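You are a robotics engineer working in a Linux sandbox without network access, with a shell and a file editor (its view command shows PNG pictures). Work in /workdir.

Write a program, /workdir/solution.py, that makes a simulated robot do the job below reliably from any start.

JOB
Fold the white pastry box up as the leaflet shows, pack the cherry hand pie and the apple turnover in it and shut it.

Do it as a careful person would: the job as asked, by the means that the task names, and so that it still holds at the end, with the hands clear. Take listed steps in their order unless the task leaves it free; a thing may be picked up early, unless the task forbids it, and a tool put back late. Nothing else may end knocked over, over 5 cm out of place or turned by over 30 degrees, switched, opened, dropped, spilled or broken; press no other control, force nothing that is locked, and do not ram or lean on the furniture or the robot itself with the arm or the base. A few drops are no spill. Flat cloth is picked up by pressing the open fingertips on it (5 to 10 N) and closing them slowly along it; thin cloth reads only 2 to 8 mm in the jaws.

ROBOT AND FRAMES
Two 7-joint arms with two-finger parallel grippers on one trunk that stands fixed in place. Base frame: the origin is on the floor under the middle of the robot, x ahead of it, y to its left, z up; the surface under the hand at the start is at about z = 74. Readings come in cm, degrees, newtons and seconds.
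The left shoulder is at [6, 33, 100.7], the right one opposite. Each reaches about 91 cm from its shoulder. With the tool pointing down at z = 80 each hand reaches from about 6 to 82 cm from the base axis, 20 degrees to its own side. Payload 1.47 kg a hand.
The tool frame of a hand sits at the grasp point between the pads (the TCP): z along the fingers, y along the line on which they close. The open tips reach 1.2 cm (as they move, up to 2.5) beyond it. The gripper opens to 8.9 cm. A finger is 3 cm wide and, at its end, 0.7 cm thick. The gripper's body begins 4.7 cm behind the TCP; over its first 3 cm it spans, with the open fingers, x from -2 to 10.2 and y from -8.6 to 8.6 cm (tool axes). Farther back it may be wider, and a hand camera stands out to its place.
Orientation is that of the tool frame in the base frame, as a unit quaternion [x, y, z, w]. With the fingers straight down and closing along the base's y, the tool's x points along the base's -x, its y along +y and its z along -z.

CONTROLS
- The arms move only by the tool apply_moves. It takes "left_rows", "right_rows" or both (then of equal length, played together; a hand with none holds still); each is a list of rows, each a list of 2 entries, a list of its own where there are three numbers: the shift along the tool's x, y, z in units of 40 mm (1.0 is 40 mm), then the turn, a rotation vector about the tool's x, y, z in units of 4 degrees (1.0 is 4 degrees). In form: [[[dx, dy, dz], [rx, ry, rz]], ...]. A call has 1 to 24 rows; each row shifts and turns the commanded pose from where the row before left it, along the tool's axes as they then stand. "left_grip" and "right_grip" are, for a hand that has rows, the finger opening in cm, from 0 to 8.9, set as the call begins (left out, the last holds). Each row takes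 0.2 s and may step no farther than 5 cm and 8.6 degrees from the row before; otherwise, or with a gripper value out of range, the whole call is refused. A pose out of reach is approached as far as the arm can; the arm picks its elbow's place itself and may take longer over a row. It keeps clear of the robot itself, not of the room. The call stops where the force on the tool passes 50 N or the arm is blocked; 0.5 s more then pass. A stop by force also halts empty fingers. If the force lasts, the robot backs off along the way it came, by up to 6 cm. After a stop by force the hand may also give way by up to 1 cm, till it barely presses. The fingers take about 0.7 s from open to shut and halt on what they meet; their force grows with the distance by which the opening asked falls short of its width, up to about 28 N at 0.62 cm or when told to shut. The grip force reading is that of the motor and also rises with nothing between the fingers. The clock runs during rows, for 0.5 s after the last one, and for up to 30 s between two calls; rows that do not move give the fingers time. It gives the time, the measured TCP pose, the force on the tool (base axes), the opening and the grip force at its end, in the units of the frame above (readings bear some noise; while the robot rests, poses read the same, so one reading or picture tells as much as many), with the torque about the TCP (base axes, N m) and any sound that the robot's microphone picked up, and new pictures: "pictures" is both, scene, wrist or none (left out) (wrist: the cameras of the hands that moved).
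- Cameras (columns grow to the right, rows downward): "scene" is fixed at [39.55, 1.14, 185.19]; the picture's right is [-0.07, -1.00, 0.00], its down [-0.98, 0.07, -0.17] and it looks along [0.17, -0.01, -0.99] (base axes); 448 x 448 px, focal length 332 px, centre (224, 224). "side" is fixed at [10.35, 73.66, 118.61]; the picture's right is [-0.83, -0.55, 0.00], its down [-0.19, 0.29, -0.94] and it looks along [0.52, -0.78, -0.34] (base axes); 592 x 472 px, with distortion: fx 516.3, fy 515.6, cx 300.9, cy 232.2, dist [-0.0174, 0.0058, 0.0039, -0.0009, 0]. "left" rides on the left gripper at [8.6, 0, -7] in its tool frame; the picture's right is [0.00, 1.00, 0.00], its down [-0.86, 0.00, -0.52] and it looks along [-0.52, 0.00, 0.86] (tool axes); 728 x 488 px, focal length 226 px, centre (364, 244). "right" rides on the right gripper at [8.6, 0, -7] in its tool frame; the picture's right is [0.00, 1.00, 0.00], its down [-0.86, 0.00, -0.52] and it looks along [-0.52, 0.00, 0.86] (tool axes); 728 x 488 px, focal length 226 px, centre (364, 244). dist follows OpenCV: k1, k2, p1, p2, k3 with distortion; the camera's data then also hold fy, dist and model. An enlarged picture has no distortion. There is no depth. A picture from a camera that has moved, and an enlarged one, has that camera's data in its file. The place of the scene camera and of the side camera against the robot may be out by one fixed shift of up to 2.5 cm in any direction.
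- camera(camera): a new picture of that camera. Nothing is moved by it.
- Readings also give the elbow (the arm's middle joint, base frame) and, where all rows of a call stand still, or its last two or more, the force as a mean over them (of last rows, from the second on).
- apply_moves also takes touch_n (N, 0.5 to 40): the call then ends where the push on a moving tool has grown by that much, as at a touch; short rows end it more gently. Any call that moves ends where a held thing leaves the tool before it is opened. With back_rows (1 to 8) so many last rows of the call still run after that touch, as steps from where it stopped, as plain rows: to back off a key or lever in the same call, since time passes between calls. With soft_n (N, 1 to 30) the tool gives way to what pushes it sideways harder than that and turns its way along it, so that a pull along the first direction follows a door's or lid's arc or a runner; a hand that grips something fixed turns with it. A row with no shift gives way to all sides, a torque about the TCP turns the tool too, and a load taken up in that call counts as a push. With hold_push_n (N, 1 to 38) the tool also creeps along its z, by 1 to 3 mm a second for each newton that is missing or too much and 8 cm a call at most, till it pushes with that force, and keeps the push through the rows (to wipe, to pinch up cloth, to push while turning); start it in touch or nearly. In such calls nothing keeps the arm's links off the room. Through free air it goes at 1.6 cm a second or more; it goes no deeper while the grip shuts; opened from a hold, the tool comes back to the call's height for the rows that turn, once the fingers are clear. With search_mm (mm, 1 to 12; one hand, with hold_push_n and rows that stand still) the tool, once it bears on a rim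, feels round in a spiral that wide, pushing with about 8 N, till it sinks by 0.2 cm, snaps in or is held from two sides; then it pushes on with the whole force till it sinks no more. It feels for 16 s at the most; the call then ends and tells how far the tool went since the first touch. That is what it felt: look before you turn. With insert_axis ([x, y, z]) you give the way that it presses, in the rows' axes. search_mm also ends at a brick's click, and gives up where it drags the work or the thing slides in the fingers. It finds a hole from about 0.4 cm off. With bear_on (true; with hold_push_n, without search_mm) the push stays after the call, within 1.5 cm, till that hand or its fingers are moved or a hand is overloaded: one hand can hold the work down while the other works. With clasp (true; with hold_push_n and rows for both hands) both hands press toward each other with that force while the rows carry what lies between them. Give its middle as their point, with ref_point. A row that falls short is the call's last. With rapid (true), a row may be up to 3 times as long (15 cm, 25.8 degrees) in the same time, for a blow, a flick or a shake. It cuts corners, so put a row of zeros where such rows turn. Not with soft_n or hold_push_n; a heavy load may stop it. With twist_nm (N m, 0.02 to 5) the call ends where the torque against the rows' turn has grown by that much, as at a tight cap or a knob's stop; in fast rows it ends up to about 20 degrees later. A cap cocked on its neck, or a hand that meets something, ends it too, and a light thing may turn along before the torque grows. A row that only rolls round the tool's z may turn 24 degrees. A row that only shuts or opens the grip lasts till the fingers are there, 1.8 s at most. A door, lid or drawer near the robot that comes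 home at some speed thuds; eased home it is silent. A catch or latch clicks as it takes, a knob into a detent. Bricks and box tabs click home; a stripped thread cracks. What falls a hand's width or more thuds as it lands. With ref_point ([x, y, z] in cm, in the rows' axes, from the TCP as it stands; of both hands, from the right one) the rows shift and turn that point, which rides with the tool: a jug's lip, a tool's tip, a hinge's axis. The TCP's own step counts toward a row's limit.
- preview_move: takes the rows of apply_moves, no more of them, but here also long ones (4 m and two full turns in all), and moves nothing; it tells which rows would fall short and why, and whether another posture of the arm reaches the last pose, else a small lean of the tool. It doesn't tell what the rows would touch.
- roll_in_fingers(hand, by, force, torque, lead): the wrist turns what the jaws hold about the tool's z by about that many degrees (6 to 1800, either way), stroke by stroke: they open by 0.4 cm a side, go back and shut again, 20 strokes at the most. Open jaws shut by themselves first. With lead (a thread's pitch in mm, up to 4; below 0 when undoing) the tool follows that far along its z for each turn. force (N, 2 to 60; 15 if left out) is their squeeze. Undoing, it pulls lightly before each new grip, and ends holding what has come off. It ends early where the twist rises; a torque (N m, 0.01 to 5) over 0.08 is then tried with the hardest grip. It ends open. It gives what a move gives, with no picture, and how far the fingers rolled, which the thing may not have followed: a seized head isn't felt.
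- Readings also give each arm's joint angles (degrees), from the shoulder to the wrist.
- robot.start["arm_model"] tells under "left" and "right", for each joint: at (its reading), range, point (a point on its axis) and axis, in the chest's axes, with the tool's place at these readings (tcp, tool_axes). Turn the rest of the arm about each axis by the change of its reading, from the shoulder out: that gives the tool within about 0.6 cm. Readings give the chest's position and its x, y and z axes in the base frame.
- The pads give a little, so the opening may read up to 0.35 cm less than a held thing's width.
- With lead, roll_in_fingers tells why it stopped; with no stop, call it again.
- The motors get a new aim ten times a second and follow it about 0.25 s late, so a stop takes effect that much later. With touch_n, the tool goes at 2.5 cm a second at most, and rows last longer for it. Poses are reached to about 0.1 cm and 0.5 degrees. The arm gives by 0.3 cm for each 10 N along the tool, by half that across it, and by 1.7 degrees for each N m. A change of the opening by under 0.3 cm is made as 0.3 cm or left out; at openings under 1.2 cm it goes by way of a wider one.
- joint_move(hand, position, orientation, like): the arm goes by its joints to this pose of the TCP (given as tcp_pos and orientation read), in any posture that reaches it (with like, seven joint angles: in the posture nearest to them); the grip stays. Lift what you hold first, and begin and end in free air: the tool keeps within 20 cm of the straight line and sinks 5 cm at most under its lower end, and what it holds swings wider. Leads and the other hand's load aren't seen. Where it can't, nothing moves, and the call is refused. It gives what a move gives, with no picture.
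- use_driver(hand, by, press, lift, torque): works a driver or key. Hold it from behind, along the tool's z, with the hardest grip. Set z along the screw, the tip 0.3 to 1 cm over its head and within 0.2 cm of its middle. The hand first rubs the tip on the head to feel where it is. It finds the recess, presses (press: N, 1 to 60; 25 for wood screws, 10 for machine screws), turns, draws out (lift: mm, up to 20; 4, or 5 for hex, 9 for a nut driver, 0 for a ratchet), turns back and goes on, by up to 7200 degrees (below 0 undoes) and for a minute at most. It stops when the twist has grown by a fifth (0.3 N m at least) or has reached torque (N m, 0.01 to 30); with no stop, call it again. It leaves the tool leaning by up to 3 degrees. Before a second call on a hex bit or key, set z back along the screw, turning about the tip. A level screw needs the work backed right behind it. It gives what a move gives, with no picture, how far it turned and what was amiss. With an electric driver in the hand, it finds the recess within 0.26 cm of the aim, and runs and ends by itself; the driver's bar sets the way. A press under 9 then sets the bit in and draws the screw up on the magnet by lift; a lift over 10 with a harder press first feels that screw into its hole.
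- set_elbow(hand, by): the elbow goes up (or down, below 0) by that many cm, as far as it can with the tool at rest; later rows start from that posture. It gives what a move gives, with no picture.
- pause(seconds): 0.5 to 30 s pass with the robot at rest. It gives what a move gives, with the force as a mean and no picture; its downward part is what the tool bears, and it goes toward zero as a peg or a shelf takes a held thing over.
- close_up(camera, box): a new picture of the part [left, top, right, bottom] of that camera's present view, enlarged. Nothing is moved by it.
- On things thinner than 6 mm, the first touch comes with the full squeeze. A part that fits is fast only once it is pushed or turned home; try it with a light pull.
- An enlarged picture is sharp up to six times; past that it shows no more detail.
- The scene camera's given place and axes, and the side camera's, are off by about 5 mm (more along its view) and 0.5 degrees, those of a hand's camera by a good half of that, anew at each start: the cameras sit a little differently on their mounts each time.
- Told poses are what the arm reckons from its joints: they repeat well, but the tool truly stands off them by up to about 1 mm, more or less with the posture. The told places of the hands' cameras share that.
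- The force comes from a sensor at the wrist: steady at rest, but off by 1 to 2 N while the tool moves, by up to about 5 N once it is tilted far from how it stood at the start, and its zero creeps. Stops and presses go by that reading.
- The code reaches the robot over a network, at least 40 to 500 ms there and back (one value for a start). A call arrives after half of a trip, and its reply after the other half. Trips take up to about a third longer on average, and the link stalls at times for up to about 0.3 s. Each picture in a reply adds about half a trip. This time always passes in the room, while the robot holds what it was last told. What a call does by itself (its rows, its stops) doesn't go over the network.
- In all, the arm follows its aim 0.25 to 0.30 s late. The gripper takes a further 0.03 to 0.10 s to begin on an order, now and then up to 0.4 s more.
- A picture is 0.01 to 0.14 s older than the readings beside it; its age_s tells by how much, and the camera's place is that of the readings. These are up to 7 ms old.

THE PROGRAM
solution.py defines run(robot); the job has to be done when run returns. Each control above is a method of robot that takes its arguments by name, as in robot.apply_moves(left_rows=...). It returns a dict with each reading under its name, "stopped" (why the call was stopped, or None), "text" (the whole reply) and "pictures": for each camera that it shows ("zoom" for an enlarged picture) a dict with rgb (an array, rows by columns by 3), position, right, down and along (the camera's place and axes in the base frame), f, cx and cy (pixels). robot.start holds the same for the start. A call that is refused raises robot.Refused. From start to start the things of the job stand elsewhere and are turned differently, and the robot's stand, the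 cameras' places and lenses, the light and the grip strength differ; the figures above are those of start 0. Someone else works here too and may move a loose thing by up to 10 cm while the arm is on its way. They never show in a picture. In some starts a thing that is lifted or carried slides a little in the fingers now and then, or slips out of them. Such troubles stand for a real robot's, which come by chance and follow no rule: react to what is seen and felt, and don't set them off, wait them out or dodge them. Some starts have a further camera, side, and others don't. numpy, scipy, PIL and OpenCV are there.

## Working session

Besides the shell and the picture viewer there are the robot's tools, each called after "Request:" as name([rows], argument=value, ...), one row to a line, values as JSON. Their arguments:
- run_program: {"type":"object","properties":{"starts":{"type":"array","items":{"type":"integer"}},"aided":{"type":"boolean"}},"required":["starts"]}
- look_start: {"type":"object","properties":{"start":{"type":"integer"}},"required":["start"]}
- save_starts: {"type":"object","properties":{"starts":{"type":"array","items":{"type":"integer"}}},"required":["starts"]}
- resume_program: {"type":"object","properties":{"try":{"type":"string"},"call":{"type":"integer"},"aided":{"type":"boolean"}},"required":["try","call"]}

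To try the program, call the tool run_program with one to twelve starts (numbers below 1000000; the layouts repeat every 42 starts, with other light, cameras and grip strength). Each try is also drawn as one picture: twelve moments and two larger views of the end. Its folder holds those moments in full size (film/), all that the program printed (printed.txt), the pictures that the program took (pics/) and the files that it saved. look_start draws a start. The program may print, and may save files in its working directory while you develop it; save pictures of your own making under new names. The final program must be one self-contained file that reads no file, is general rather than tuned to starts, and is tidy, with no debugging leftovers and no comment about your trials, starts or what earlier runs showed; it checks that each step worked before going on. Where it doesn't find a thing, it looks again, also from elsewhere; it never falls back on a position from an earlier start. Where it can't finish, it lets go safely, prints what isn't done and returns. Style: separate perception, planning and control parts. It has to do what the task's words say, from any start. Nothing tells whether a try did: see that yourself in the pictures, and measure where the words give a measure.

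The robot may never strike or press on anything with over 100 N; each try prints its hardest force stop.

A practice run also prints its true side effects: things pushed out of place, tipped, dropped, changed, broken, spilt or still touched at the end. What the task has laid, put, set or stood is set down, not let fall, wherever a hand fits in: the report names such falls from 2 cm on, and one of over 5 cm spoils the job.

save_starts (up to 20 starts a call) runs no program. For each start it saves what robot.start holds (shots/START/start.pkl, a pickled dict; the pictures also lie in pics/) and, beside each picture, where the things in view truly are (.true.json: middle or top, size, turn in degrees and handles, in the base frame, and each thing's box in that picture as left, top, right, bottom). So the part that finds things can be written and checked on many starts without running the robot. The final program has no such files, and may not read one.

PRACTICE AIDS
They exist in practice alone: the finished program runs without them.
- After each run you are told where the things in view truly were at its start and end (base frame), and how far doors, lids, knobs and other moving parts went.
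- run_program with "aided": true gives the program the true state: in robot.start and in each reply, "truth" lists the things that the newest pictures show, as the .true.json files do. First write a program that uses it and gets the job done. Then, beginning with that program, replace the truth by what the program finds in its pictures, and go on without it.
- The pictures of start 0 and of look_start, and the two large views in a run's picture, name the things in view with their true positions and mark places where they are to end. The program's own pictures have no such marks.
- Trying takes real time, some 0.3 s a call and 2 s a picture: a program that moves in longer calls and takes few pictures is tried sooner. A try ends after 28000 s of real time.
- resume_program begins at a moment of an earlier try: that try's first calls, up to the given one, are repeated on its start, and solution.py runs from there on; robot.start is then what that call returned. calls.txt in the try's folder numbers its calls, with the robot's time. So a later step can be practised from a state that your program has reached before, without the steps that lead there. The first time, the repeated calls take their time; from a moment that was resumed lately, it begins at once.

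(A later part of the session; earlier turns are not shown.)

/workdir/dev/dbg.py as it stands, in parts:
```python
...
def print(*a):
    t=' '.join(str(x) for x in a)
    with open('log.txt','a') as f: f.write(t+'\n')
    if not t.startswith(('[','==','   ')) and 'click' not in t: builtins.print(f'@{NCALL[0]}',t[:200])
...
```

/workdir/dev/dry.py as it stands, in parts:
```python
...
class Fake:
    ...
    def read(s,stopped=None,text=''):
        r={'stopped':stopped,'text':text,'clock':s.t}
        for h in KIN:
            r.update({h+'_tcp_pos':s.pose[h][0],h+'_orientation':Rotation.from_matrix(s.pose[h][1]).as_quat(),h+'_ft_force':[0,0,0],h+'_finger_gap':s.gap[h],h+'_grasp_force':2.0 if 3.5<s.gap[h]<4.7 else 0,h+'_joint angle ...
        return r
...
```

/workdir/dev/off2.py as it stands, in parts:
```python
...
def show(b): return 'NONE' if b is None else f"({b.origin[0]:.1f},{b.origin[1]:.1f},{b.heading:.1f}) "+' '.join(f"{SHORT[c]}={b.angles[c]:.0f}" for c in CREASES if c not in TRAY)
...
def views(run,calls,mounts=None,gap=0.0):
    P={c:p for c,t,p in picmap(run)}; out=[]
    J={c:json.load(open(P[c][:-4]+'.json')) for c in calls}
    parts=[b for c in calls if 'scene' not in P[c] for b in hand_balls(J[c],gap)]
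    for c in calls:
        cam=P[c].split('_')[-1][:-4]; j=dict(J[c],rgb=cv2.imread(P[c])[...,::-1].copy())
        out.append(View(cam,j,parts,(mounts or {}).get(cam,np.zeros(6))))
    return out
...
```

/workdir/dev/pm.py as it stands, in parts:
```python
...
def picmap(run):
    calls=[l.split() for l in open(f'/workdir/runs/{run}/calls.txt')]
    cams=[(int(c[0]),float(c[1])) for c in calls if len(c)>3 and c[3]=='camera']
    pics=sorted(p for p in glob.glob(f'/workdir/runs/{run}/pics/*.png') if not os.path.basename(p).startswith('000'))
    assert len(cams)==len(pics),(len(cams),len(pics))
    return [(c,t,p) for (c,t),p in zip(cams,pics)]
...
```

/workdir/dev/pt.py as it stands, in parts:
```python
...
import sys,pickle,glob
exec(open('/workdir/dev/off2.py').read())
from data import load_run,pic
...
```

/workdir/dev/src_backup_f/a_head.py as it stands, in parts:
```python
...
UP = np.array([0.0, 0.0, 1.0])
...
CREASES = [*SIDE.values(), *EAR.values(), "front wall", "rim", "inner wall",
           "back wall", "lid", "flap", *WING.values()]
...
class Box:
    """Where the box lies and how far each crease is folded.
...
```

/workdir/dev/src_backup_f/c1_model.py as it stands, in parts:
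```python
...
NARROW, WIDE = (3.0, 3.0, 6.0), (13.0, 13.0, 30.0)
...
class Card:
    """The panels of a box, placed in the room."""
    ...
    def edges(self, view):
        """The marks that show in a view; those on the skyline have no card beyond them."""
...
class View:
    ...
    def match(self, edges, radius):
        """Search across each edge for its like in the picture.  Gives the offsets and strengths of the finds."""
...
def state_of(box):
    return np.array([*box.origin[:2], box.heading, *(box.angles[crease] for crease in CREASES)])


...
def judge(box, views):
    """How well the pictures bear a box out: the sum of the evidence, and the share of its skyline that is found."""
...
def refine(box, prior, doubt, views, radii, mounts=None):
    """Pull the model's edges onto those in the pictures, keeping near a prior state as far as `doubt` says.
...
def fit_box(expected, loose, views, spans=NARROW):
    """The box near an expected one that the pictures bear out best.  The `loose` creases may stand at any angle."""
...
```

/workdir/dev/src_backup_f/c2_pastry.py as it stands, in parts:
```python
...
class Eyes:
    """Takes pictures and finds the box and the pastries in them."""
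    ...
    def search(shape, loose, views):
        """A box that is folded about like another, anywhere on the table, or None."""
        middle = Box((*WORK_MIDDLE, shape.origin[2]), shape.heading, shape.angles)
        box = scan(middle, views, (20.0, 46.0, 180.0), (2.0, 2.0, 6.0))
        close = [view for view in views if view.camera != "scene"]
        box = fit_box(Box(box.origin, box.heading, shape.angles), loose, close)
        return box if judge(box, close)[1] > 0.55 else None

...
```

View /tmp/a.png

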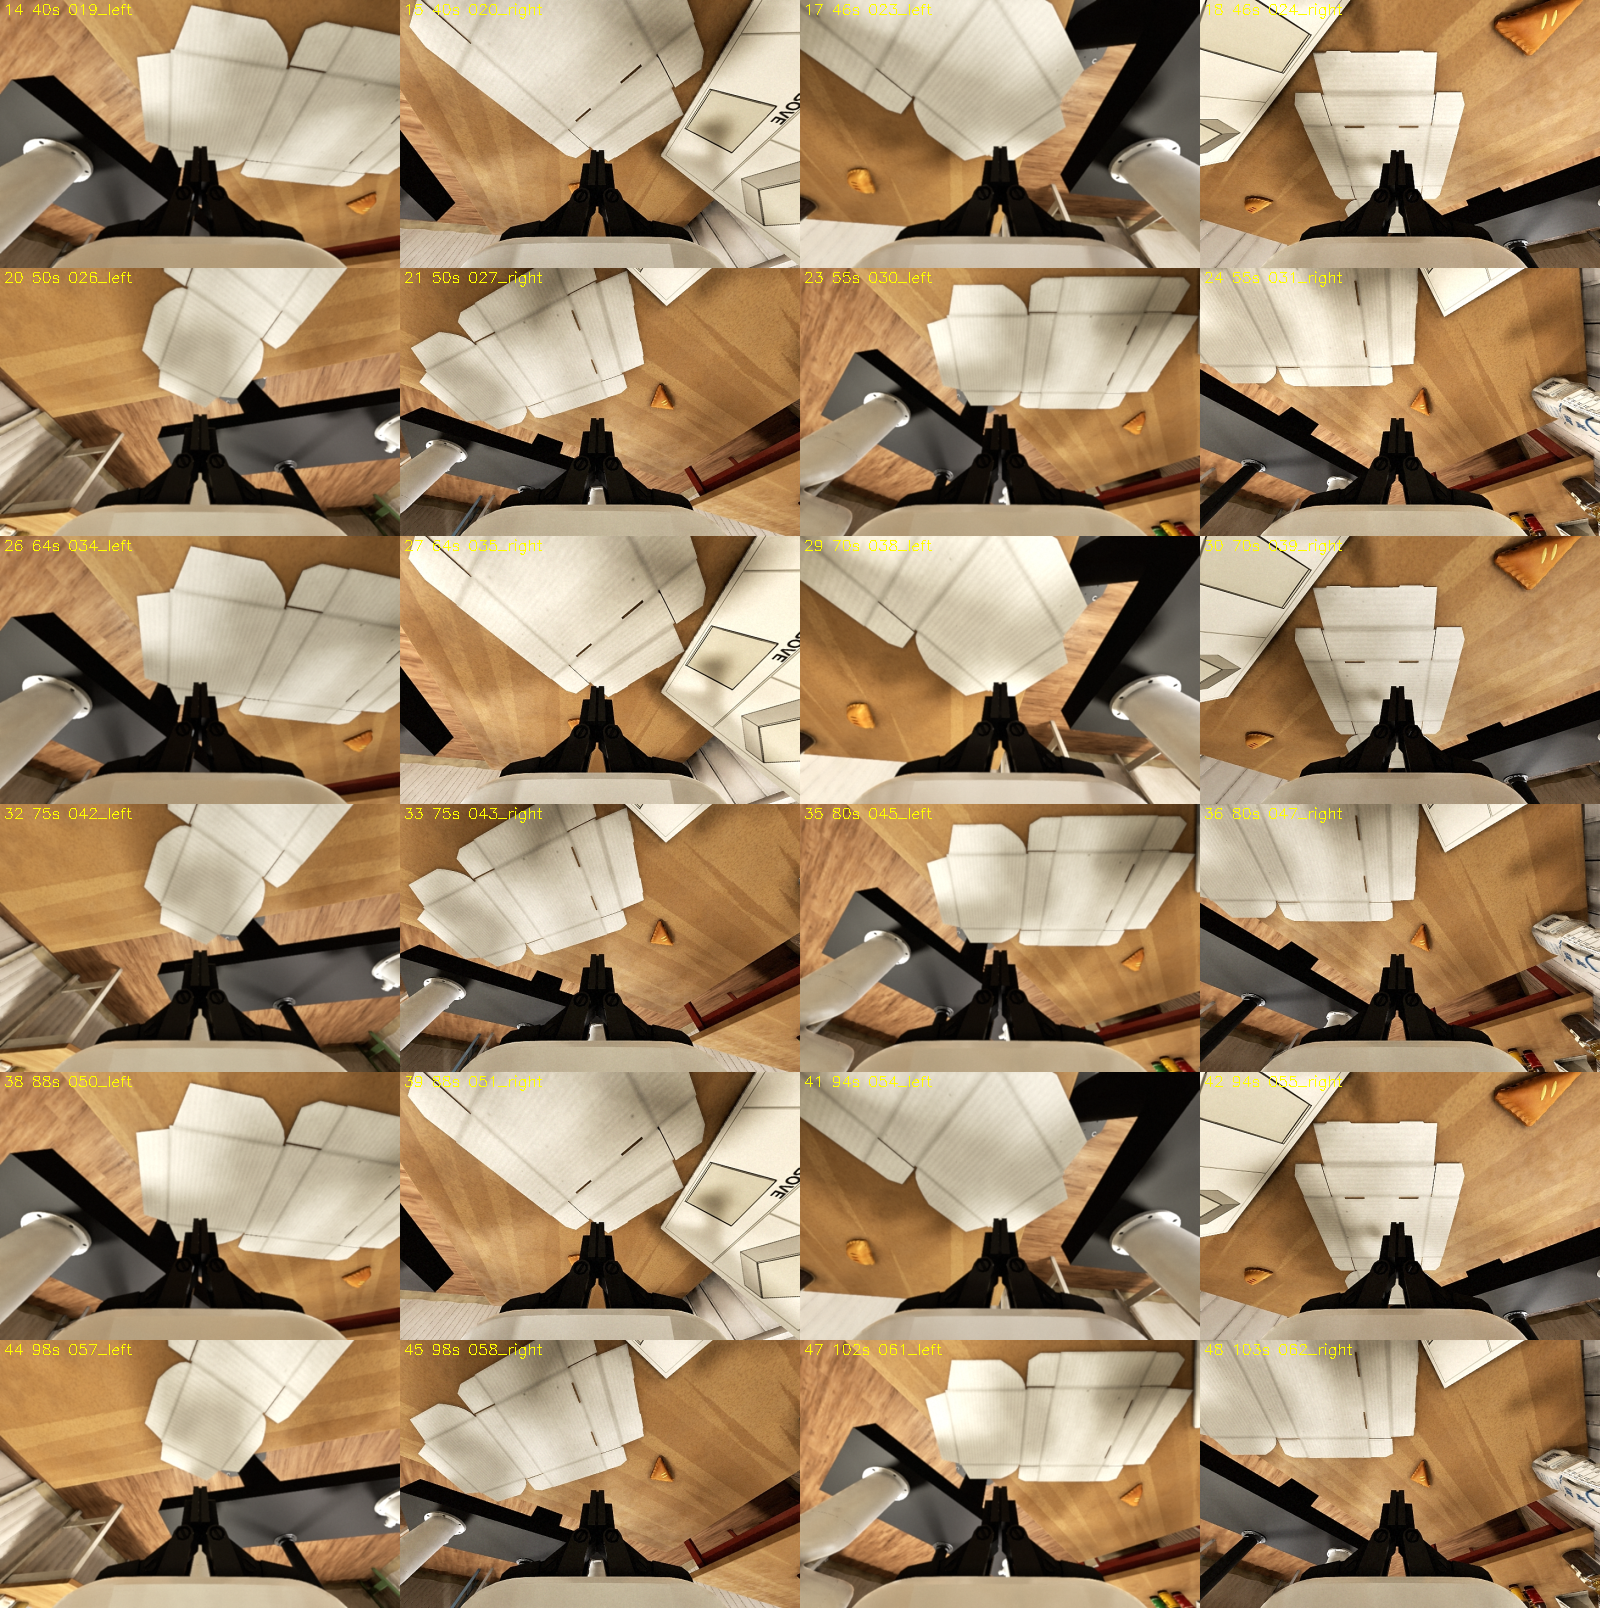

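```bash
cd /workdir; cat > /tmp/c1.py <<'E'
exec(open('/workdir/dev/off2.py').read())
run='078_start37'
V0=views(run,[3,4,5])
b=Eyes.search(Box(74*UP,90.0),(),V0); print(show(b))
for cs in ([14,15,17,18,20,21],[26,27,29,30,32,33],[38,39,41,42,44,45]):
    V=sum((views(run,cs[i:i+2]) for i in(0,2,4)),[])
    mounts={c:np.zeros(6) for c in('left','right')}
    blank=fit_box(b,(),V[-2:],WIDE); print(show(blank))
    doubt=np.array([2.0,2.0,4.0,*[0.01]*len(CREASES)])
    blank=Box(blank.origin,blank.heading)
    blank=refine(blank,state_of(blank),doubt,V,(12.0,9.0,6.0,4.0,3.0,3.0,2.0,2.0),mounts)
    print(show(blank),[ (round(judge(blank,[v])[1],2), int(Card(blank).edges(v).skyline.sum())) for v in V]); print({k:np.round(v,2).tolist() for k,v in mounts.items()})
E
python3 /tmp/c1.py
```

```text
(58.0,9.7,140.1) NBE=0 FBE=1 BW=1 LID=-1 FL=-0 NW=0 FWG=1
(58.0,9.7,140.2) NBE=1 FBE=2 BW=2 LID=-2 FL=-0 NW=0 FWG=1
(58.2,9.5,140.3) NBE=0 FBE=0 BW=0 LID=0 FL=0 NW=-0 FWG=0 [(np.float64(1.0), 246), (np.float64(1.0), 156), (np.float64(0.55), 143), (np.float64(1.0), 200), (np.float64(0.83), 187), (np.float64(1.0), 330)]
{'left': [0.08, 0.29, 0.69, 0.08, 0.04, -0.17], 'right': [0.1, -0.27, 0.07, 0.01, 0.23, -0.04]}
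(58.0,9.7,140.2) NBE=1 FBE=2 BW=2 LID=-2 FL=-0 NW=0 FWG=1
(58.2,9.5,140.3) NBE=0 FBE=0 BW=0 LID=0 FL=0 NW=0 FWG=0 [(np.float64(1.0), 247), (np.float64(1.0), 155), (np.float64(0.57), 144), (np.float64(1.0), 189), (np.float64(0.87), 190), (np.float64(1.0), 331)]
{'left': [0.08, 0.34, 0.69, 0.12, 0.01, -0.21], 'right': [0.11, -0.29, 0.07, -0.04, 0.22, -0.07]}
(58.0,9.7,140.2) NBE=1 FBE=2 BW=2 LID=-2 FL=-0 NW=0 FWG=1
(58.2,9.6,140.3) NBE=0 FBE=0 BW=0 LID=0 FL=0 NW=-0 FWG=0 [(np.float64(1.0), 250), (np.float64(1.0), 156), (np.float64(0.56), 144), (np.float64(1.0), 200), (np.float64(0.87), 190), (np.float64(1.0), 330)]
{'left': [0.1, 0.26, 0.69, -0.0, -0.01, -0.25], 'right': [0.11, -0.29, 0.09, -0.02, 0.19, -0.1]}
```

```bash
cd /workdir; cat > /tmp/c2.py <<'E'
exec(open('/workdir/dev/off2.py').read())
run='078_start37'
V0=views(run,[3,4,5])
b=Eyes.search(Box(74*UP,90.0),(),V0)
cs=[14,15,17,18,20,21]
V=sum((views(run,cs[i:i+2]) for i in(0,2,4)),[])
mounts={c:np.zeros(6) for c in('left','right')}
blank=fit_box(b,(),V[-2:],WIDE)
doubt=np.array([2.0,2.0,4.0,*[0.01]*len(CREASES)])
blank=Box(blank.origin,blank.heading)
blank=refine(blank,state_of(blank),doubt,V,(12.0,9.0,6.0,4.0,3.0,3.0,2.0,2.0),mounts)
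ims=[]
for v in V[::2]+[V[1]]:
    im=v.rgb.astype(np.uint8)[...,::-1].copy(); e=Card(blank).edges(v); o,s=v.match(e,3.0)
    for p,k,ss,oo in zip(e.pixel,e.skyline,s,o):
        ok=ss*(1-(oo/3)**2)>0.3
        cv2.circle(im,tuple(np.round(p).astype(int)),1,(0,255,0) if ok else (0,0,255),-1)
    ims.append(im)
cv2.imwrite('/tmp/a.png',np.vstack([np.hstack(ims[:2]),np.hstack(ims[2:])]))
for c,t,p in picmap(run):
    if c in cs: print(c,open(p[:-4]+'.json').read())
E
python3 /tmp/c2.py
```

```text
14 {"position": [42.58, 33.9, 95.04], "right": [0.8522, -0.5232, -0.0004], "down": [-0.4481, -0.7301, 0.5159], "along": [-0.2702, -0.4395, -0.8567], "f": 226.2, "cx": 364.0, "cy": 244.0, "age_s": 0.025}
15 {"position": [62.96, 8.83, 95.13], "right": [0.9863, 0.165, 0.0004], "down": [0.1413, -0.8464, 0.5135], "along": [0.0851, -0.5064, -0.8581], "f": 226.2, "cx": 364.0, "cy": 244.0, "age_s": 0.019}
17 {"position": [39.31, 18.0, 95.05], "right": [-0.9891, -0.1478, -0.0042], "down": [-0.1285, 0.8452, 0.5189], "along": [-0.0732, 0.5138, -0.8548], "f": 226.2, "cx": 364.0, "cy": 244.0, "age_s": 0.036}
18 {"position": [70.93, -5.21, 94.97], "right": [-0.6413, -0.7673, -0.0002], "down": [-0.6563, 0.5484, 0.5181], "along": [-0.3973, 0.3324, -0.8553], "f": 226.2, "cx": 364.0, "cy": 244.0, "age_s": 0.031}
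20 {"position": [46.55, 24.72, 105.07], "right": [-0.2028, -0.9792, 0.0032], "down": [-0.837, 0.175, 0.5185], "along": [-0.5082, 0.1025, -0.8551], "f": 226.2, "cx": 364.0, "cy": 244.0, "age_s": 0.027}
21 {"position": [69.33, 3.22, 105.0], "right": [0.498, -0.8671, -0.0034], "down": [-0.7408, -0.4274, 0.5182], "along": [-0.4509, -0.2555, -0.8552], "f": 226.2, "cx": 364.0, "cy": 244.0, "age_s": 0.045}
```

View /tmp/a.png

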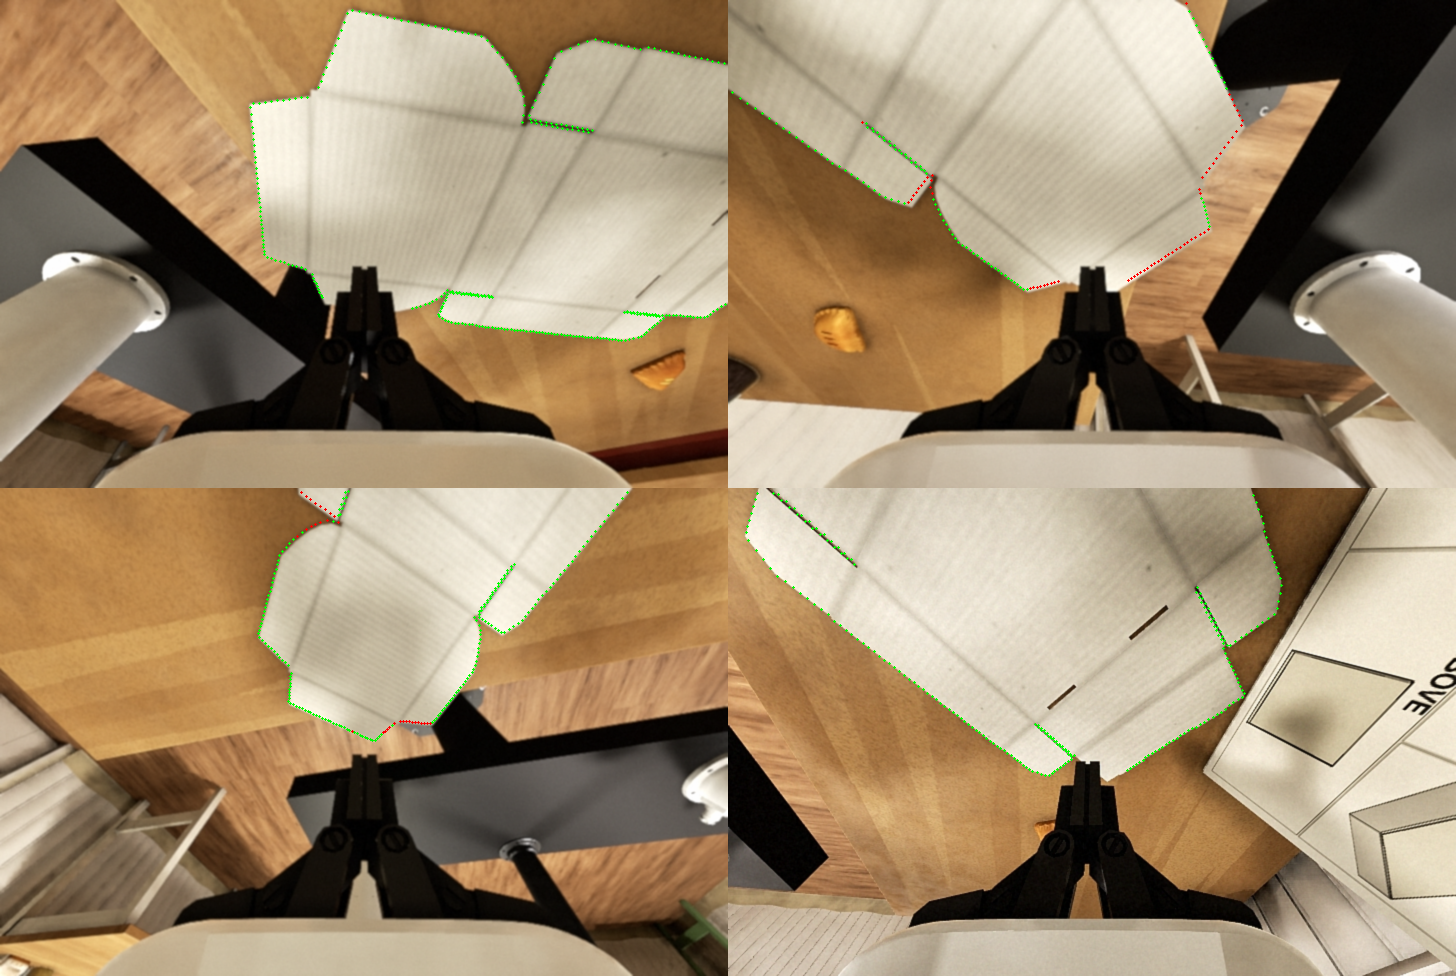

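```bash
cd /workdir; cat > /tmp/c3.py <<'E'
exec(open('/workdir/dev/off2.py').read())
run='078_start37'
V0=views(run,[3,4,5])
b=Eyes.search(Box(74*UP,90.0),(),V0)
cs=[14,15,17,18,20,21]
for radii in [(12.0,9.0,6.0,4.0,3.0,3.0,2.0,2.0),(12.,12.,12.,9.,9.,9.,6.,6.,6.,4.,4.,3.,3.,2.,2.),(16.,16.,16.,12.,12.,12.,9.,9.,9.,6.,6.,6.,4.,4.,3.,3.,2.,2.)]:
  for md in (np.full(6,0.3),np.array([.3,.3,.5,.35,.35,.35]),np.full(6,1.0)):
    MOUNT_DOUBT=md
    V=sum((views(run,cs[i:i+2]) for i in(0,2,4)),[])
    mounts={c:np.zeros(6) for c in('left','right')}
    blank=fit_box(b,(),V[-2:],WIDE)
    doubt=np.array([2.0,2.0,4.0,*[0.01]*len(CREASES)])
    blank=Box(blank.origin,blank.heading)
    blank=refine(blank,state_of(blank),doubt,V,radii,mounts)
    print(len(radii),md[2],show(blank)[:20],[ round(float(judge(blank,[v])[1]),2) for v in V],{k:np.round(v,2).tolist() for k,v in mounts.items()})
E
python3 /tmp/c3.py
```

```text
8 0.3 (58.2,9.5,140.3) NBE [1.0, 1.0, 0.55, 1.0, 0.83, 1.0] {'left': [0.08, 0.29, 0.69, 0.08, 0.04, -0.17], 'right': [0.1, -0.27, 0.07, 0.01, 0.23, -0.04]}
8 0.5 (58.2,9.5,140.3) NBE [1.0, 1.0, 0.55, 1.0, 0.85, 1.0] {'left': [0.06, 0.32, 0.7, 0.15, 0.07, -0.16], 'right': [0.1, -0.27, 0.07, 0.01, 0.24, -0.05]}
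8 1.0 (58.2,9.6,140.3) NBE [1.0, 1.0, 0.64, 1.0, 0.93, 1.0] {'left': [-0.11, 0.57, 0.74, 0.78, 0.26, 0.04], 'right': [0.1, -0.27, 0.07, 0.0, 0.23, -0.03]}
15 0.3 (58.2,9.5,140.3) NBE [1.0, 1.0, 0.55, 1.0, 0.85, 1.0] {'left': [0.06, 0.31, 0.69, 0.15, 0.05, -0.15], 'right': [0.11, -0.26, 0.07, 0.02, 0.23, -0.04]}
15 0.5 (58.2,9.5,140.3) NBE [1.0, 1.0, 0.55, 1.0, 0.87, 1.0] {'left': [0.05, 0.33, 0.7, 0.21, 0.08, -0.13], 'right': [0.11, -0.26, 0.07, 0.02, 0.23, -0.04]}
15 1.0 (58.2,9.5,140.3) NBE [1.0, 1.0, 0.62, 1.0, 0.93, 1.0] {'left': [-0.09, 0.55, 0.74, 0.73, 0.24, 0.02], 'right': [0.1, -0.27, 0.07, 0.01, 0.23, -0.03]}
18 0.3 (58.2,9.5,140.3) NBE [1.0, 1.0, 0.55, 1.0, 0.86, 1.0] {'left': [0.05, 0.31, 0.69, 0.15, 0.05, -0.14], 'right': [0.11, -0.26, 0.07, 0.02, 0.23, -0.04]}
18 0.5 (58.2,9.5,140.3) NBE [1.0, 1.0, 0.55, 1.0, 0.87, 1.0] {'left': [0.04, 0.34, 0.7, 0.21, 0.08, -0.13], 'right': [0.11, -0.26, 0.07, 0.02, 0.23, -0.04]}
18 1.0 (58.2,9.5,140.3) NBE [1.0, 1.0, 0.63, 1.0, 0.93, 1.0] {'left': [-0.1, 0.56, 0.74, 0.75, 0.25, 0.03], 'right': [0.1, -0.26, 0.07, 0.01, 0.23, -0.03]}
```

Request:
save_starts(starts=[37])

```text
shots/37: start.pkl, pics/000_scene.true.json, pics/000_right.true.json, pics/000_left.true.json, pics/000_side.true.json
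```

```bash
cd /workdir; cat > /tmp/c4.py <<'E'
exec(open('/workdir/dev/off2.py').read())
run='078_start37'
V0=views(run,[3,4,5])
b=Eyes.search(Box(74*UP,90.0),(),V0)
cs=[14,15,17,18,20,21]
radii=(12.,12.,12.,9.,9.,9.,6.,6.,6.,4.,4.,3.,3.,2.,2.)
for md in (0.3,3.0):
 MOUNT_DOUBT=np.full(6,md)
 for cd in (0.01,2.0):
  for f in (1.0,0.985,1.015,1.03):
    V=sum((views(run,cs[i:i+2]) for i in(0,2,4)),[])
    for v in V[::2]: v.f*=f
    mounts={c:np.zeros(6) for c in('left','right')}
    blank=fit_box(b,(),V[-2:],WIDE)
    doubt=np.array([2.0,2.0,4.0,*[cd]*len(CREASES)])
    blank=Box(blank.origin,blank.heading)
    blank=refine(blank,state_of(blank),doubt,V,radii,mounts)
    print(md,cd,f,show(blank),[ round(float(judge(blank,[v])[1]),2) for v in V],round(judge(blank,V)[0]),{k:np.round(v,2).tolist() for k,v in mounts.items()})
E
python3 /tmp/c4.py
```

```text
0.3 0.01 1.0 (58.2,9.5,140.3) NBE=0 FBE=0 BW=0 LID=0 FL=0 NW=0 FWG=0 [1.0, 1.0, 0.55, 1.0, 0.85, 1.0] 814 {'left': [0.06, 0.31, 0.69, 0.15, 0.05, -0.15], 'right': [0.11, -0.26, 0.07, 0.02, 0.23, -0.04]}
0.3 0.01 0.985 (58.2,9.6,140.3) NBE=0 FBE=0 BW=0 LID=0 FL=0 NW=0 FWG=0 [1.0, 1.0, 0.55, 1.0, 0.93, 1.0] 833 {'left': [0.09, 0.39, 0.98, 0.41, 0.04, -0.14], 'right': [0.1, -0.27, 0.08, 0.01, 0.23, -0.05]}
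0.3 0.01 1.015 (58.1,9.8,140.3) NBE=-0 FBE=-0 BW=0 LID=0 FL=0 NW=0 FWG=0 [1.0, 0.87, 0.93, 0.75, 0.94, 1.0] 809 {'left': [-0.18, 0.21, 0.35, 0.06, 0.13, -0.13], 'right': [0.09, -0.57, 0.04, -0.28, 0.11, -0.24]}
0.3 0.01 1.03 (58.3,9.5,140.3) NBE=0 FBE=0 BW=0 LID=0 FL=0 NW=-0 FWG=0 [1.0, 1.0, 0.53, 1.0, 0.66, 1.0] 766 {'left': [0.05, 0.14, 0.1, -0.34, 0.03, -0.18], 'right': [0.1, -0.28, 0.07, -0.0, 0.23, -0.02]}
0.3 2.0 1.0 (58.2,9.6,140.2) NBE=1 FBE=1 BW=-1 LID=3 FL=-1 NW=0 FWG=0 [0.96, 0.98, 0.89, 1.0, 0.93, 1.0] 857 {'left': [0.02, 0.17, 0.61, 0.04, -0.17, -0.04], 'right': [0.4, -0.31, 0.21, -0.04, -0.29, -0.2]}
0.3 2.0 0.985 (58.2,9.6,140.2) NBE=0 FBE=2 BW=-1 LID=2 FL=-1 NW=0 FWG=0 [0.96, 1.0, 0.87, 1.0, 0.93, 1.0] 864 {'left': [0.12, 0.11, 0.87, -0.04, -0.27, -0.13], 'right': [0.39, -0.34, 0.19, -0.07, -0.26, -0.21]}
0.3 2.0 1.015 (58.2,9.6,140.1) NBE=1 FBE=1 BW=-1 LID=2 FL=-1 NW=-0 FWG=0 [0.96, 0.96, 0.88, 1.0, 0.88, 1.0] 833 {'left': [-0.05, 0.18, 0.36, 0.0, -0.11, 0.04], 'right': [0.4, -0.23, 0.21, 0.04, -0.27, -0.11]}
0.3 2.0 1.03 (58.2,9.6,140.1) NBE=1 FBE=1 BW=-1 LID=2 FL=-1 NW=-0 FWG=0 [0.94, 0.96, 0.86, 1.0, 0.76, 1.0] 808 {'left': [-0.03, 0.14, 0.09, -0.17, -0.07, -0.02], 'right': [0.4, -0.27, 0.21, 0.0, -0.27, -0.14]}
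3.0 0.01 1.0 (58.2,9.5,140.3) NBE=0 FBE=0 BW=0 LID=0 FL=0 NW=0 FWG=0 [1.0, 1.0, 0.64, 1.0, 0.91, 1.0] 820 {'left': [-0.13, 0.61, 0.75, 0.87, 0.28, 0.07], 'right': [0.1, -0.27, 0.07, 0.01, 0.23, -0.03]}
3.0 0.01 0.985 (58.2,9.5,140.3) NBE=0 FBE=0 BW=0 LID=0 FL=0 NW=-0 FWG=0 [1.0, 1.0, 0.61, 1.0, 0.92, 1.0] 830 {'left': [0.01, 0.57, 1.05, 0.83, 0.2, -0.07], 'right': [0.09, -0.28, 0.07, -0.0, 0.25, -0.06]}
3.0 0.01 1.015 (58.1,9.8,140.3) NBE=-0 FBE=-0 BW=0 LID=0 FL=0 NW=0 FWG=0 [1.0, 0.87, 0.93, 0.76, 0.94, 1.0] 810 {'left': [-0.19, 0.23, 0.36, 0.09, 0.16, -0.13], 'right': [0.08, -0.6, 0.02, -0.32, 0.12, -0.25]}
3.0 0.01 1.03 (58.1,9.8,140.3) NBE=-0 FBE=-0 BW=0 LID=0 FL=0 NW=0 FWG=0 [1.0, 0.87, 0.92, 0.76, 0.94, 1.0] 791 {'left': [-0.23, 0.21, 0.09, -0.01, 0.23, -0.1], 'right': [0.08, -0.6, 0.02, -0.32, 0.13, -0.25]}
3.0 2.0 1.0 (58.2,9.6,140.2) NBE=1 FBE=1 BW=-1 LID=3 FL=-1 NW=-0 FWG=0 [0.96, 0.98, 0.87, 1.0, 0.93, 1.0] 856 {'left': [0.02, 0.18, 0.63, 0.08, -0.17, -0.05], 'right': [0.41, -0.35, 0.23, -0.06, -0.31, -0.23]}
3.0 2.0 0.985 (58.2,9.6,140.2) NBE=1 FBE=2 BW=-1 LID=2 FL=-1 NW=0 FWG=0 [0.95, 1.0, 0.88, 1.0, 0.93, 1.0] 862 {'left': [0.13, 0.1, 0.88, -0.05, -0.3, -0.13], 'right': [0.41, -0.36, 0.21, -0.08, -0.29, -0.23]}
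3.0 2.0 1.015 (58.2,9.6,140.2) NBE=1 FBE=1 BW=-1 LID=3 FL=-1 NW=-1 FWG=0 [0.95, 0.96, 0.87, 1.0, 0.87, 1.0] 834 {'left': [-0.05, 0.18, 0.37, 0.02, -0.11, 0.03], 'right': [0.42, -0.25, 0.23, 0.03, -0.3, -0.14]}
3.0 2.0 1.03 (58.2,9.6,140.1) NBE=1 FBE=1 BW=-1 LID=2 FL=-1 NW=-0 FWG=0 [0.94, 0.96, 0.86, 1.0, 0.76, 1.0] 809 {'left': [-0.02, 0.12, 0.08, -0.21, -0.09, -0.04], 'right': [0.43, -0.28, 0.22, -0.01, -0.32, -0.17]}
```

```bash
cd /workdir; python3 - <<'E'
import json,glob
for s in sorted(glob.glob('shots/*'),key=lambda p:int(p.split('/')[1]) if p.split('/')[1].isdigit() else -1):
    try: T=json.load(open(s+'/pics/000_scene.true.json'))
    except Exception as e: continue
    T=T if isinstance(T,list) else T.get('things',T)
    d={t['name']:t for t in T}
    if 'white pastry box' in d:
        t=d['white pastry box']; print(s,t.get('centre'),t.get('size'),t.get('yaw'),d.get('white pastry box lid',{}).get('size'),d.get('white pastry box lid',{}).get('centre'))
E
python3 -c "
import json
T=json.load(open('/workdir/shots/37/pics/000_scene.true.json'))
for t in T: print(t)" | cut -c1-260 | head -20
```

```text
shots/0 [57.7, -13.8, 74.1] [18.2, 17.9, 0.2] 58.0 None [38.2, -1.6, 74.1]
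shots/1 [65.2, -17.5, 74.1] [18.2, 17.9, 0.2] 24.0 None None
shots/2 [54.3, -4.6, 74.1] [18.2, 17.9, 0.2] 180.0 None None
shots/3 [64.0, -7.8, 74.1] [18.2, 17.9, 0.2] 13.0 None [58.9, 14.6, 74.1]
shots/4 [57.3, 5.6, 74.1] [18.2, 17.9, 0.2] 1.0 None None
shots/5 [57.6, -0.3, 74.1] [18.2, 17.9, 0.2] 7.0 None [54.9, 22.5, 74.1]
shots/6 [56.5, 2.7, 74.1] [18.2, 17.9, 0.2] 22.0 None [47.9, 24.0, 74.1]
shots/7 [51.2, 2.9, 74.1] [18.2, 17.9, 0.2] 6.0 None [48.9, 25.8, 74.1]
shots/8 [51.9, -3.9, 74.1] [18.2, 17.9, 0.2] 3.0 None [50.8, 19.1, 74.1]
shots/9 [62.1, 12.3, 74.1] [18.2, 17.9, 0.2] 6.0 None None
shots/10 [50.2, 2.2, 74.1] [18.2, 17.9, 0.2] 34.0 None [37.5, 21.3, 74.1]
shots/11 [60.0, -0.3, 74.1] [18.2, 17.9, 0.2] 6.0 None [57.7, 22.6, 74.1]
shots/12 [50.0, -9.5, 74.1] [18.2, 17.9, 0.2] -20.0 None [58.0, 12.0, 74.1]
shots/13 [52.3, 6.0, 74.1] [18.2, 17.9, 0.2] 35.0 None [39.3, 24.9, 74.1]
shots/14 [62.9, -2.7, 74.1] [18.2, 17.9, 0.2] 28.0 None [52.0, 17.5, 74.1]
shots/15 [59.4, -9.1, 74.1] [18.2, 17.9, 0.2] 4.0 None None
shots/16 [60.6, -1.8, 74.1] [18.2, 17.9, 0.2] -150.0 None [72.2, -21.6, 74.1]
shots/17 [56.4, -11.5, 74.1] [18.2, 17.9, 0.2] 31.0 None [44.4, 8.1, 74.1]
shots/18 [40.2, 2.7, 74.1] [18.2, 17.9, 0.2] 165.0 None [34.3, -19.5, 74.1]
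shots/19 [52.8, 3.1, 74.1] [18.2, 17.9, 0.2] -157.0 None None
shots/37 [58.1, 9.5, 74.1] [18.2, 17.9, 0.2] 50.0 None [40.5, 24.2, 74.1]
time_s
things
```

```bash
cd /workdir; python3 -c "
import json
T=json.load(open('/workdir/shots/37/pics/000_scene.true.json'))
for t in T['things']: print(t)" | cut -c1-260 | head -20; sed -n 70,387p runs/078_start37/calls.txt | awk '{printf "%s:%s:%s ", $1,$2,substr($4,1,3)}' | fold -w 220
```

```text
{'name': 'white pastry box', 'centre': [58.1, 9.5, 74.1], 'size': [18.2, 17.9, 0.2], 'yaw': 50.0, 'tilt': 0, 'foot_top_z': [74.0, 74.2], 'box': [200, 175, 297, 267]}
{'name': 'cherry hand pie', 'centre': [70.1, 49.1, 75.0], 'size': [9.3, 4.9, 2.0], 'yaw': -97.0, 'tilt': 0, 'foot_top_z': [74.0, 76.0], 'box': [83, 167, 117, 187]}
{'name': 'white pastry box inside', 'top': [58.0, 9.6, 74.2], 'size': [15.6, 14.6], 'yaw': 50.0}
{'name': 'apple turnover', 'centre': [62.1, -20.5, 75.0], 'size': [9.5, 5.1, 2.0], 'yaw': 67.0, 'tilt': 0, 'foot_top_z': [74.0, 76.0], 'box': [347, 191, 382, 215]}
{'name': 'white pastry box left side', 'centre': [50.6, 0.5, 74.1], 'moves': 'turns', 'axis': [-0.77, 0.64, 0.0], 'pivot': [52.3, 2.5, 74.1], 'now': 0.0, 'shut_open': [90.0, 0.0], 'box': [254, 217, 313, 281]}
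{'name': 'white pastry box left front ear', 'centre': [59.5, -7.0, 74.1], 'handles': [[62.0, -7.6, 74.1]], 'moves': 'turns', 'axis': [-0.64, -0.77, 0.0], 'pivot': [57.2, -5.2, 74.1], 'now': -0.0, 'shut_open': [90.0, 0.0], 'box': [297, 201, 323, 229]}
{'name': 'white pastry box left back ear', 'centre': [41.7, 7.9, 74.1], 'handles': [[40.7, 10.2, 74.1]], 'moves': 'turns', 'axis': [0.64, 0.77, 0.0], 'pivot': [43.8, 6.0, 74.1], 'now': 0.0, 'shut_open': [90.0, 0.0], 'box': [240, 268, 270, 296]}
{'name': 'white pastry box front wall', 'centre': [67.1, 2.0, 74.1], 'moves': 'turns', 'axis': [-0.64, -0.77, 0.0], 'pivot': [65.0, 3.8, 74.1], 'now': -0.0, 'shut_open': [90.0, 0.0], 'box': [243, 161, 310, 216]}
{'name': 'white pastry box wall top', 'centre': [69.3, 0.2, 74.1], 'moves': 'turns', 'axis': [-0.64, -0.77, 0.0], 'pivot': [69.2, 0.3, 74.1], 'now': -0.0, 'shut_open': [90.0, 0.0], 'box': [257, 160, 310, 201]}
{'name': 'white pastry box inner wall', 'centre': [71.6, -1.7, 74.1], 'handles': [[73.0, -2.9, 74.1]], 'moves': 'turns', 'axis': [-0.64, -0.77, 0.0], 'pivot': [69.5, 0.0, 74.1], 'now': -0.0, 'shut_open': [90.0, 0.0], 'box': [258, 147, 320, 199]}
{'name': 'white pastry box back wall', 'centre': [49.2, 17.0, 74.1], 'moves': 'turns', 'axis': [0.64, 0.77, 0.0], 'pivot': [51.3, 15.3, 74.1], 'now': -0.0, 'shut_open': [90.0, 0.0], 'box': [186, 223, 254, 284]}
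{'name': 'white pastry box left lid wing', 'centre': [33.2, 16.1, 74.1], 'handles': [[31.1, 15.6, 74.1]], 'moves': 'turns', 'axis': [-0.77, 0.64, 0.0], 'pivot': [34.9, 17.6, 74.1], 'now': 0.0, 'shut_open': [90.0, 0.0], 'box': [195, 285, 242, 342]}
{'name': 'white pastry box lid flap', 'centre': [32.1, 31.2, 74.1], 'handles': [[30.9, 32.2, 74.1]], 'moves': 'turns', 'axis': [0.64, 0.77, 0.0], 'pivot': [33.9, 29.7, 74.1], 'now': 0.0, 'shut_open': [90.0, 0.0], 'box': [133, 291, 192, 347]}
{'name': 'white pastry box right lid wing', 'centre': [47.2, 32.9, 74.1], 'handles': [[47.3, 35.0, 74.1]], 'moves': 'turns', 'axis': [0.77, -0.64, 0.0], 'pivot': [46.1, 31.0, 74.1], 'now': 0.0, 'shut_open': [90.0, 0.0], 'box': [134, 238, 186, 289]}
{'name': 'white pastry box lid', 'centre': [40.5, 24.2, 74.1], 'moves': 'turns', 'axis': [0.64, 0.77, 0.0], 'pivot': [47.1, 18.7, 74.1], 'now': -0.0, 'shut_open': [90.0, 0.0], 'box': [142, 240, 239, 337]}
{'name': 'white pastry box right side', 'centre': [65.7, 18.6, 74.1], 'moves': 'turns', 'axis': [0.77, -0.64, 0.0], 'pivot': [64.0, 16.5, 74.1], 'now': -0.0, 'shut_open': [90.0, 0.0], 'box': [185, 163, 243, 222]}
70:163.0:cam 71:166.1:app 72:169.7:app 73:171.2:app 74:173.3:app 75:176.4:app 76:176.8:cam 77:177.5:cam 78:180.5:app 79:184.5:app 80:186.3:app 81:187.8:app 82:189.9:app 83:190.4:cam 84:193.0:app 85:197.7:app 86:203.4:app
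 87:205.9:app 88:210.4:app 89:211.7:app 90:213.9:app 91:216.0:joi 92:219.0:app 93:219.4:cam 94:220.1:cam 95:225.0:app 96:228.4:app 97:230.1:app 98:231.7:app 99:232.8:app 100:233.2:cam 101:236.7:app 102:239.9:app 103:245.
7:app 104:248.6:app 105:251.8:app 106:255.3:app 107:255.7:cam 108:261.2:app 109:265.7:app 110:269.8:app 111:271.5:app 112:273.1:app 113:274.2:app 114:274.6:cam 115:277.4:app 116:281.9:app 117:287.6:app 118:291.4:app 119:
294.5:app 120:297.3:app 121:297.7:cam 122:301.0:app 123:303.1:app 124:305.2:app 125:306.6:app 126:308.9:app 127:309.4:cam 128:312.1:app 129:314.8:app 130:322.0:app 131:323.6:app 132:326.4:app 133:328.5:app 134:328.9:cam 
135:332.0:app 136:334.5:app 137:341.8:app 138:343.2:app 139:345.9:app 140:348.3:app 141:348.7:cam 142:354.1:app 143:358.4:app 144:361.8:app 145:363.5:app 146:365.1:app 147:366.4:app 148:366.8:cam 149:369.4:app 150:372.2:
app 151:379.6:app 152:380.9:app 153:383.6:app 154:386.0:app 155:386.4:cam 156:389.4:app 157:392.1:app 158:399.6:app 159:400.7:app 160:403.5:app 161:406.6:app 162:407.0:cam 163:412.4:app 164:415.1:app 165:418.5:app 166:42
0.2:app 167:421.7:app 168:422.9:app 169:423.3:cam 170:427.8:app 171:430.7:app 172:432.2:app 173:436.2:app 174:438.9:app 175:440.7:app 176:442.5:app 177:443.8:app 178:445.1:app 179:449.5:app 180:450.0:cam 181:450.7:cam 18
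2:456.0:app 183:459.4:app 184:461.1:app 185:462.7:app 186:463.8:app 187:464.2:cam 188:468.1:app 189:471.5:app 190:476.3:app 191:478.2:app 192:482.6:app 193:483.0:cam 194:485.9:app 195:487.6:app 196:489.2:app 197:494.9:ap
p 198:497.1:app 199:499.1:app 200:500.7:app 201:505.5:app 202:505.9:cam 203:506.5:cam 204:512.9:app 205:516.2:app 206:518.0:app 207:519.5:app 208:520.7:app 209:521.1:cam 210:523.8:app 211:526.4:app 212:530.0:app 213:531.
3:app 214:534.8:app 215:537.4:app 216:541.0:app 217:542.5:app 218:546.0:app 219:546.4:cam 220:549.6:app 221:551.3:app 222:557.4:app 223:560.3:app 224:561.7:app 225:563.3:app 226:565.0:app 227:567.2:app 228:568.7:app 229:
570.8:app 230:576.6:app 231:578.9:app 232:581.3:app 233:584.2:app 234:585.8:app 235:587.3:app 236:588.9:app 237:590.4:app 238:592.6:app 239:594.7:app 240:596.8:app 241:599.5:app 242:601.2:app 243:603.4:app 244:605.7:app 
245:608.6:joi 246:610.7:app 247:612.1:set 248:612.5:cam 249:613.2:cam 250:622.2:app 251:622.6:cam 252:623.3:cam 253:624.0:cam 254:629.0:app 255:629.5:cam 256:630.2:cam 257:633.1:app 258:636.7:app 259:638.3:app 260:640.2:
app 261:643.3:app 262:643.8:cam 263:644.5:cam 264:649.2:app 265:652.6:app 266:654.3:app 267:655.9:app 268:657.0:app 269:657.4:cam 270:660.2:app 271:662.8:app 272:666.4:app 273:667.7:app 274:670.6:app 275:673.1:app 276:67
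6.7:app 277:678.2:app 278:681.1:app 279:681.5:cam 280:684.7:app 281:686.3:app 282:692.4:app 283:694.4:app 284:696.1:app 285:697.9:app 286:699.4:app 287:701.0:app 288:706.7:app 289:709.0:app 290:711.2:app 291:714.5:app 29
2:716.1:app 293:717.6:app 294:719.2:app 295:720.8:app 296:722.7:app 297:724.6:app 298:726.2:app 299:728.1:app 300:730.1:app 301:731.6:app 302:733.6:app 303:735.6:app 304:737.1:app 305:739.1:app 306:741.9:app 307:743.4:ap
p 308:745.4:app 309:747.1:app 310:748.6:app 311:750.6:app 312:752.6:app 313:754.1:app 314:756.1:app 315:757.8:app 316:760.4:app 317:762.3:app 318:765.7:app 319:767.4:app 320:770.0:app 321:773.3:app 322:777.4:joi 323:777.
8:cam 324:778.5:cam 325:793.8:app 326:797.1:app 327:798.9:app 328:800.4:app 329:801.6:app 330:802.0:cam 331:805.5:app 332:808.1:app 333:811.6:app 334:813.0:app 335:816.5:app 336:819.1:app 337:822.7:app 338:824.8:app 339:
828.3:app 340:828.8:cam 341:831.9:app 342:833.6:app 343:840.5:app 344:842.5:app 345:844.0:app 346:845.8:app 347:847.3:app 348:848.9:app 349:854.6:app 350:857.1:app 351:860.0:app 352:863.5:app 353:865.0:app 354:866.6:app 
355:868.1:app 356:870.1:app 357:872.0:app 358:873.6:app 359:875.6:app 360:877.3:app 361:878.9:app 362:880.8:app 363:882.7:app 364:884.3:app 365:886.2:app 366:888.4:app 367:889.9:app 368:891.9:app 369:894.8:app 370:896.4:
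app 371:898.3:app 372:900.5:app 373:902.0:app 374:903.9:app 375:905.7:app 376:908.4:app 377:910.3:app 378:913.7:app 379:915.4:app 380:918.0:app 381:921.3:app 382:921.7:cam 383:922.4:cam 384:929.7:app 385:931.4:app 386:93
3.4:app 387:935.3:app 
```

```bash
cd /workdir; cat > /tmp/c5.py <<'E'
exec(open('/workdir/dev/off2.py').read())
run='078_start37'
radii=(12.,12.,12.,9.,9.,9.,6.,6.,6.,4.,4.,3.,3.,2.,2.)
MOUNT_DOUBT=np.full(6,2.0)
for c in [14,17,20,23,15,18,21,24]:
    V=views(run,[c]); cam=V[0].camera
    mounts={cam:np.zeros(6)}
    blank=Box((58.1,9.52,74.0),140.2)
    doubt=np.array([0.001,0.001,0.001,*[0.001]*len(CREASES)])
    blank=refine(blank,state_of(blank),doubt,V,radii,mounts)
    v=V[0]; e=Card(blank).edges(v); o,s=v.match(e,3.0); k=(s>0.5)&e.skyline
    print(c,cam,round(float(judge(blank,V)[1]),2),np.round(mounts[cam],2).tolist(),'world shift',np.round(v.eye-v.told[0],2).tolist(),'rms',round(float(np.sqrt(np.mean(o[k]**2))),2),'mean',round(float(o[k].mean()),2))
E
python3 /tmp/c5.py
```

```text
14 left 1.0 [0.04, 0.32, 0.7, 0.01, -0.0, -0.11] world shift [-0.3, -0.56, -0.43] rms 0.34 mean 0.05
17 left 0.93 [0.14, 0.06, 0.6, 0.22, -0.43, -0.12] world shift [-0.19, 0.34, -0.48] rms 0.21 mean 0.02
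20 left 0.94 [0.24, 0.32, 0.73, 0.42, -0.25, -0.12] world shift [-0.69, -0.11, -0.45] rms 0.23 mean 0.06
23 left 0.96 [0.05, 0.2, 0.72, -0.12, -0.08, -0.12] world shift [-0.31, -0.44, -0.51] rms 0.32 mean -0.01
15 right 1.0 [-0.21, -0.34, 0.01, -0.12, 0.45, 0.04] world shift [-0.26, 0.25, -0.18] rms 0.29 mean -0.07
18 right 1.0 [0.25, -0.15, 0.12, 0.07, 0.18, 0.18] world shift [-0.11, -0.23, -0.18] rms 0.2 mean -0.01
21 right 1.0 [-0.01, -0.19, 0.09, -0.13, 0.27, 0.11] world shift [0.09, 0.07, -0.17] rms 0.21 mean -0.03
24 right 1.0 [0.1, -0.37, 0.21, -0.4, 0.02, 0.04] world shift [0.21, 0.09, -0.38] rms 0.18 mean -0.01
```

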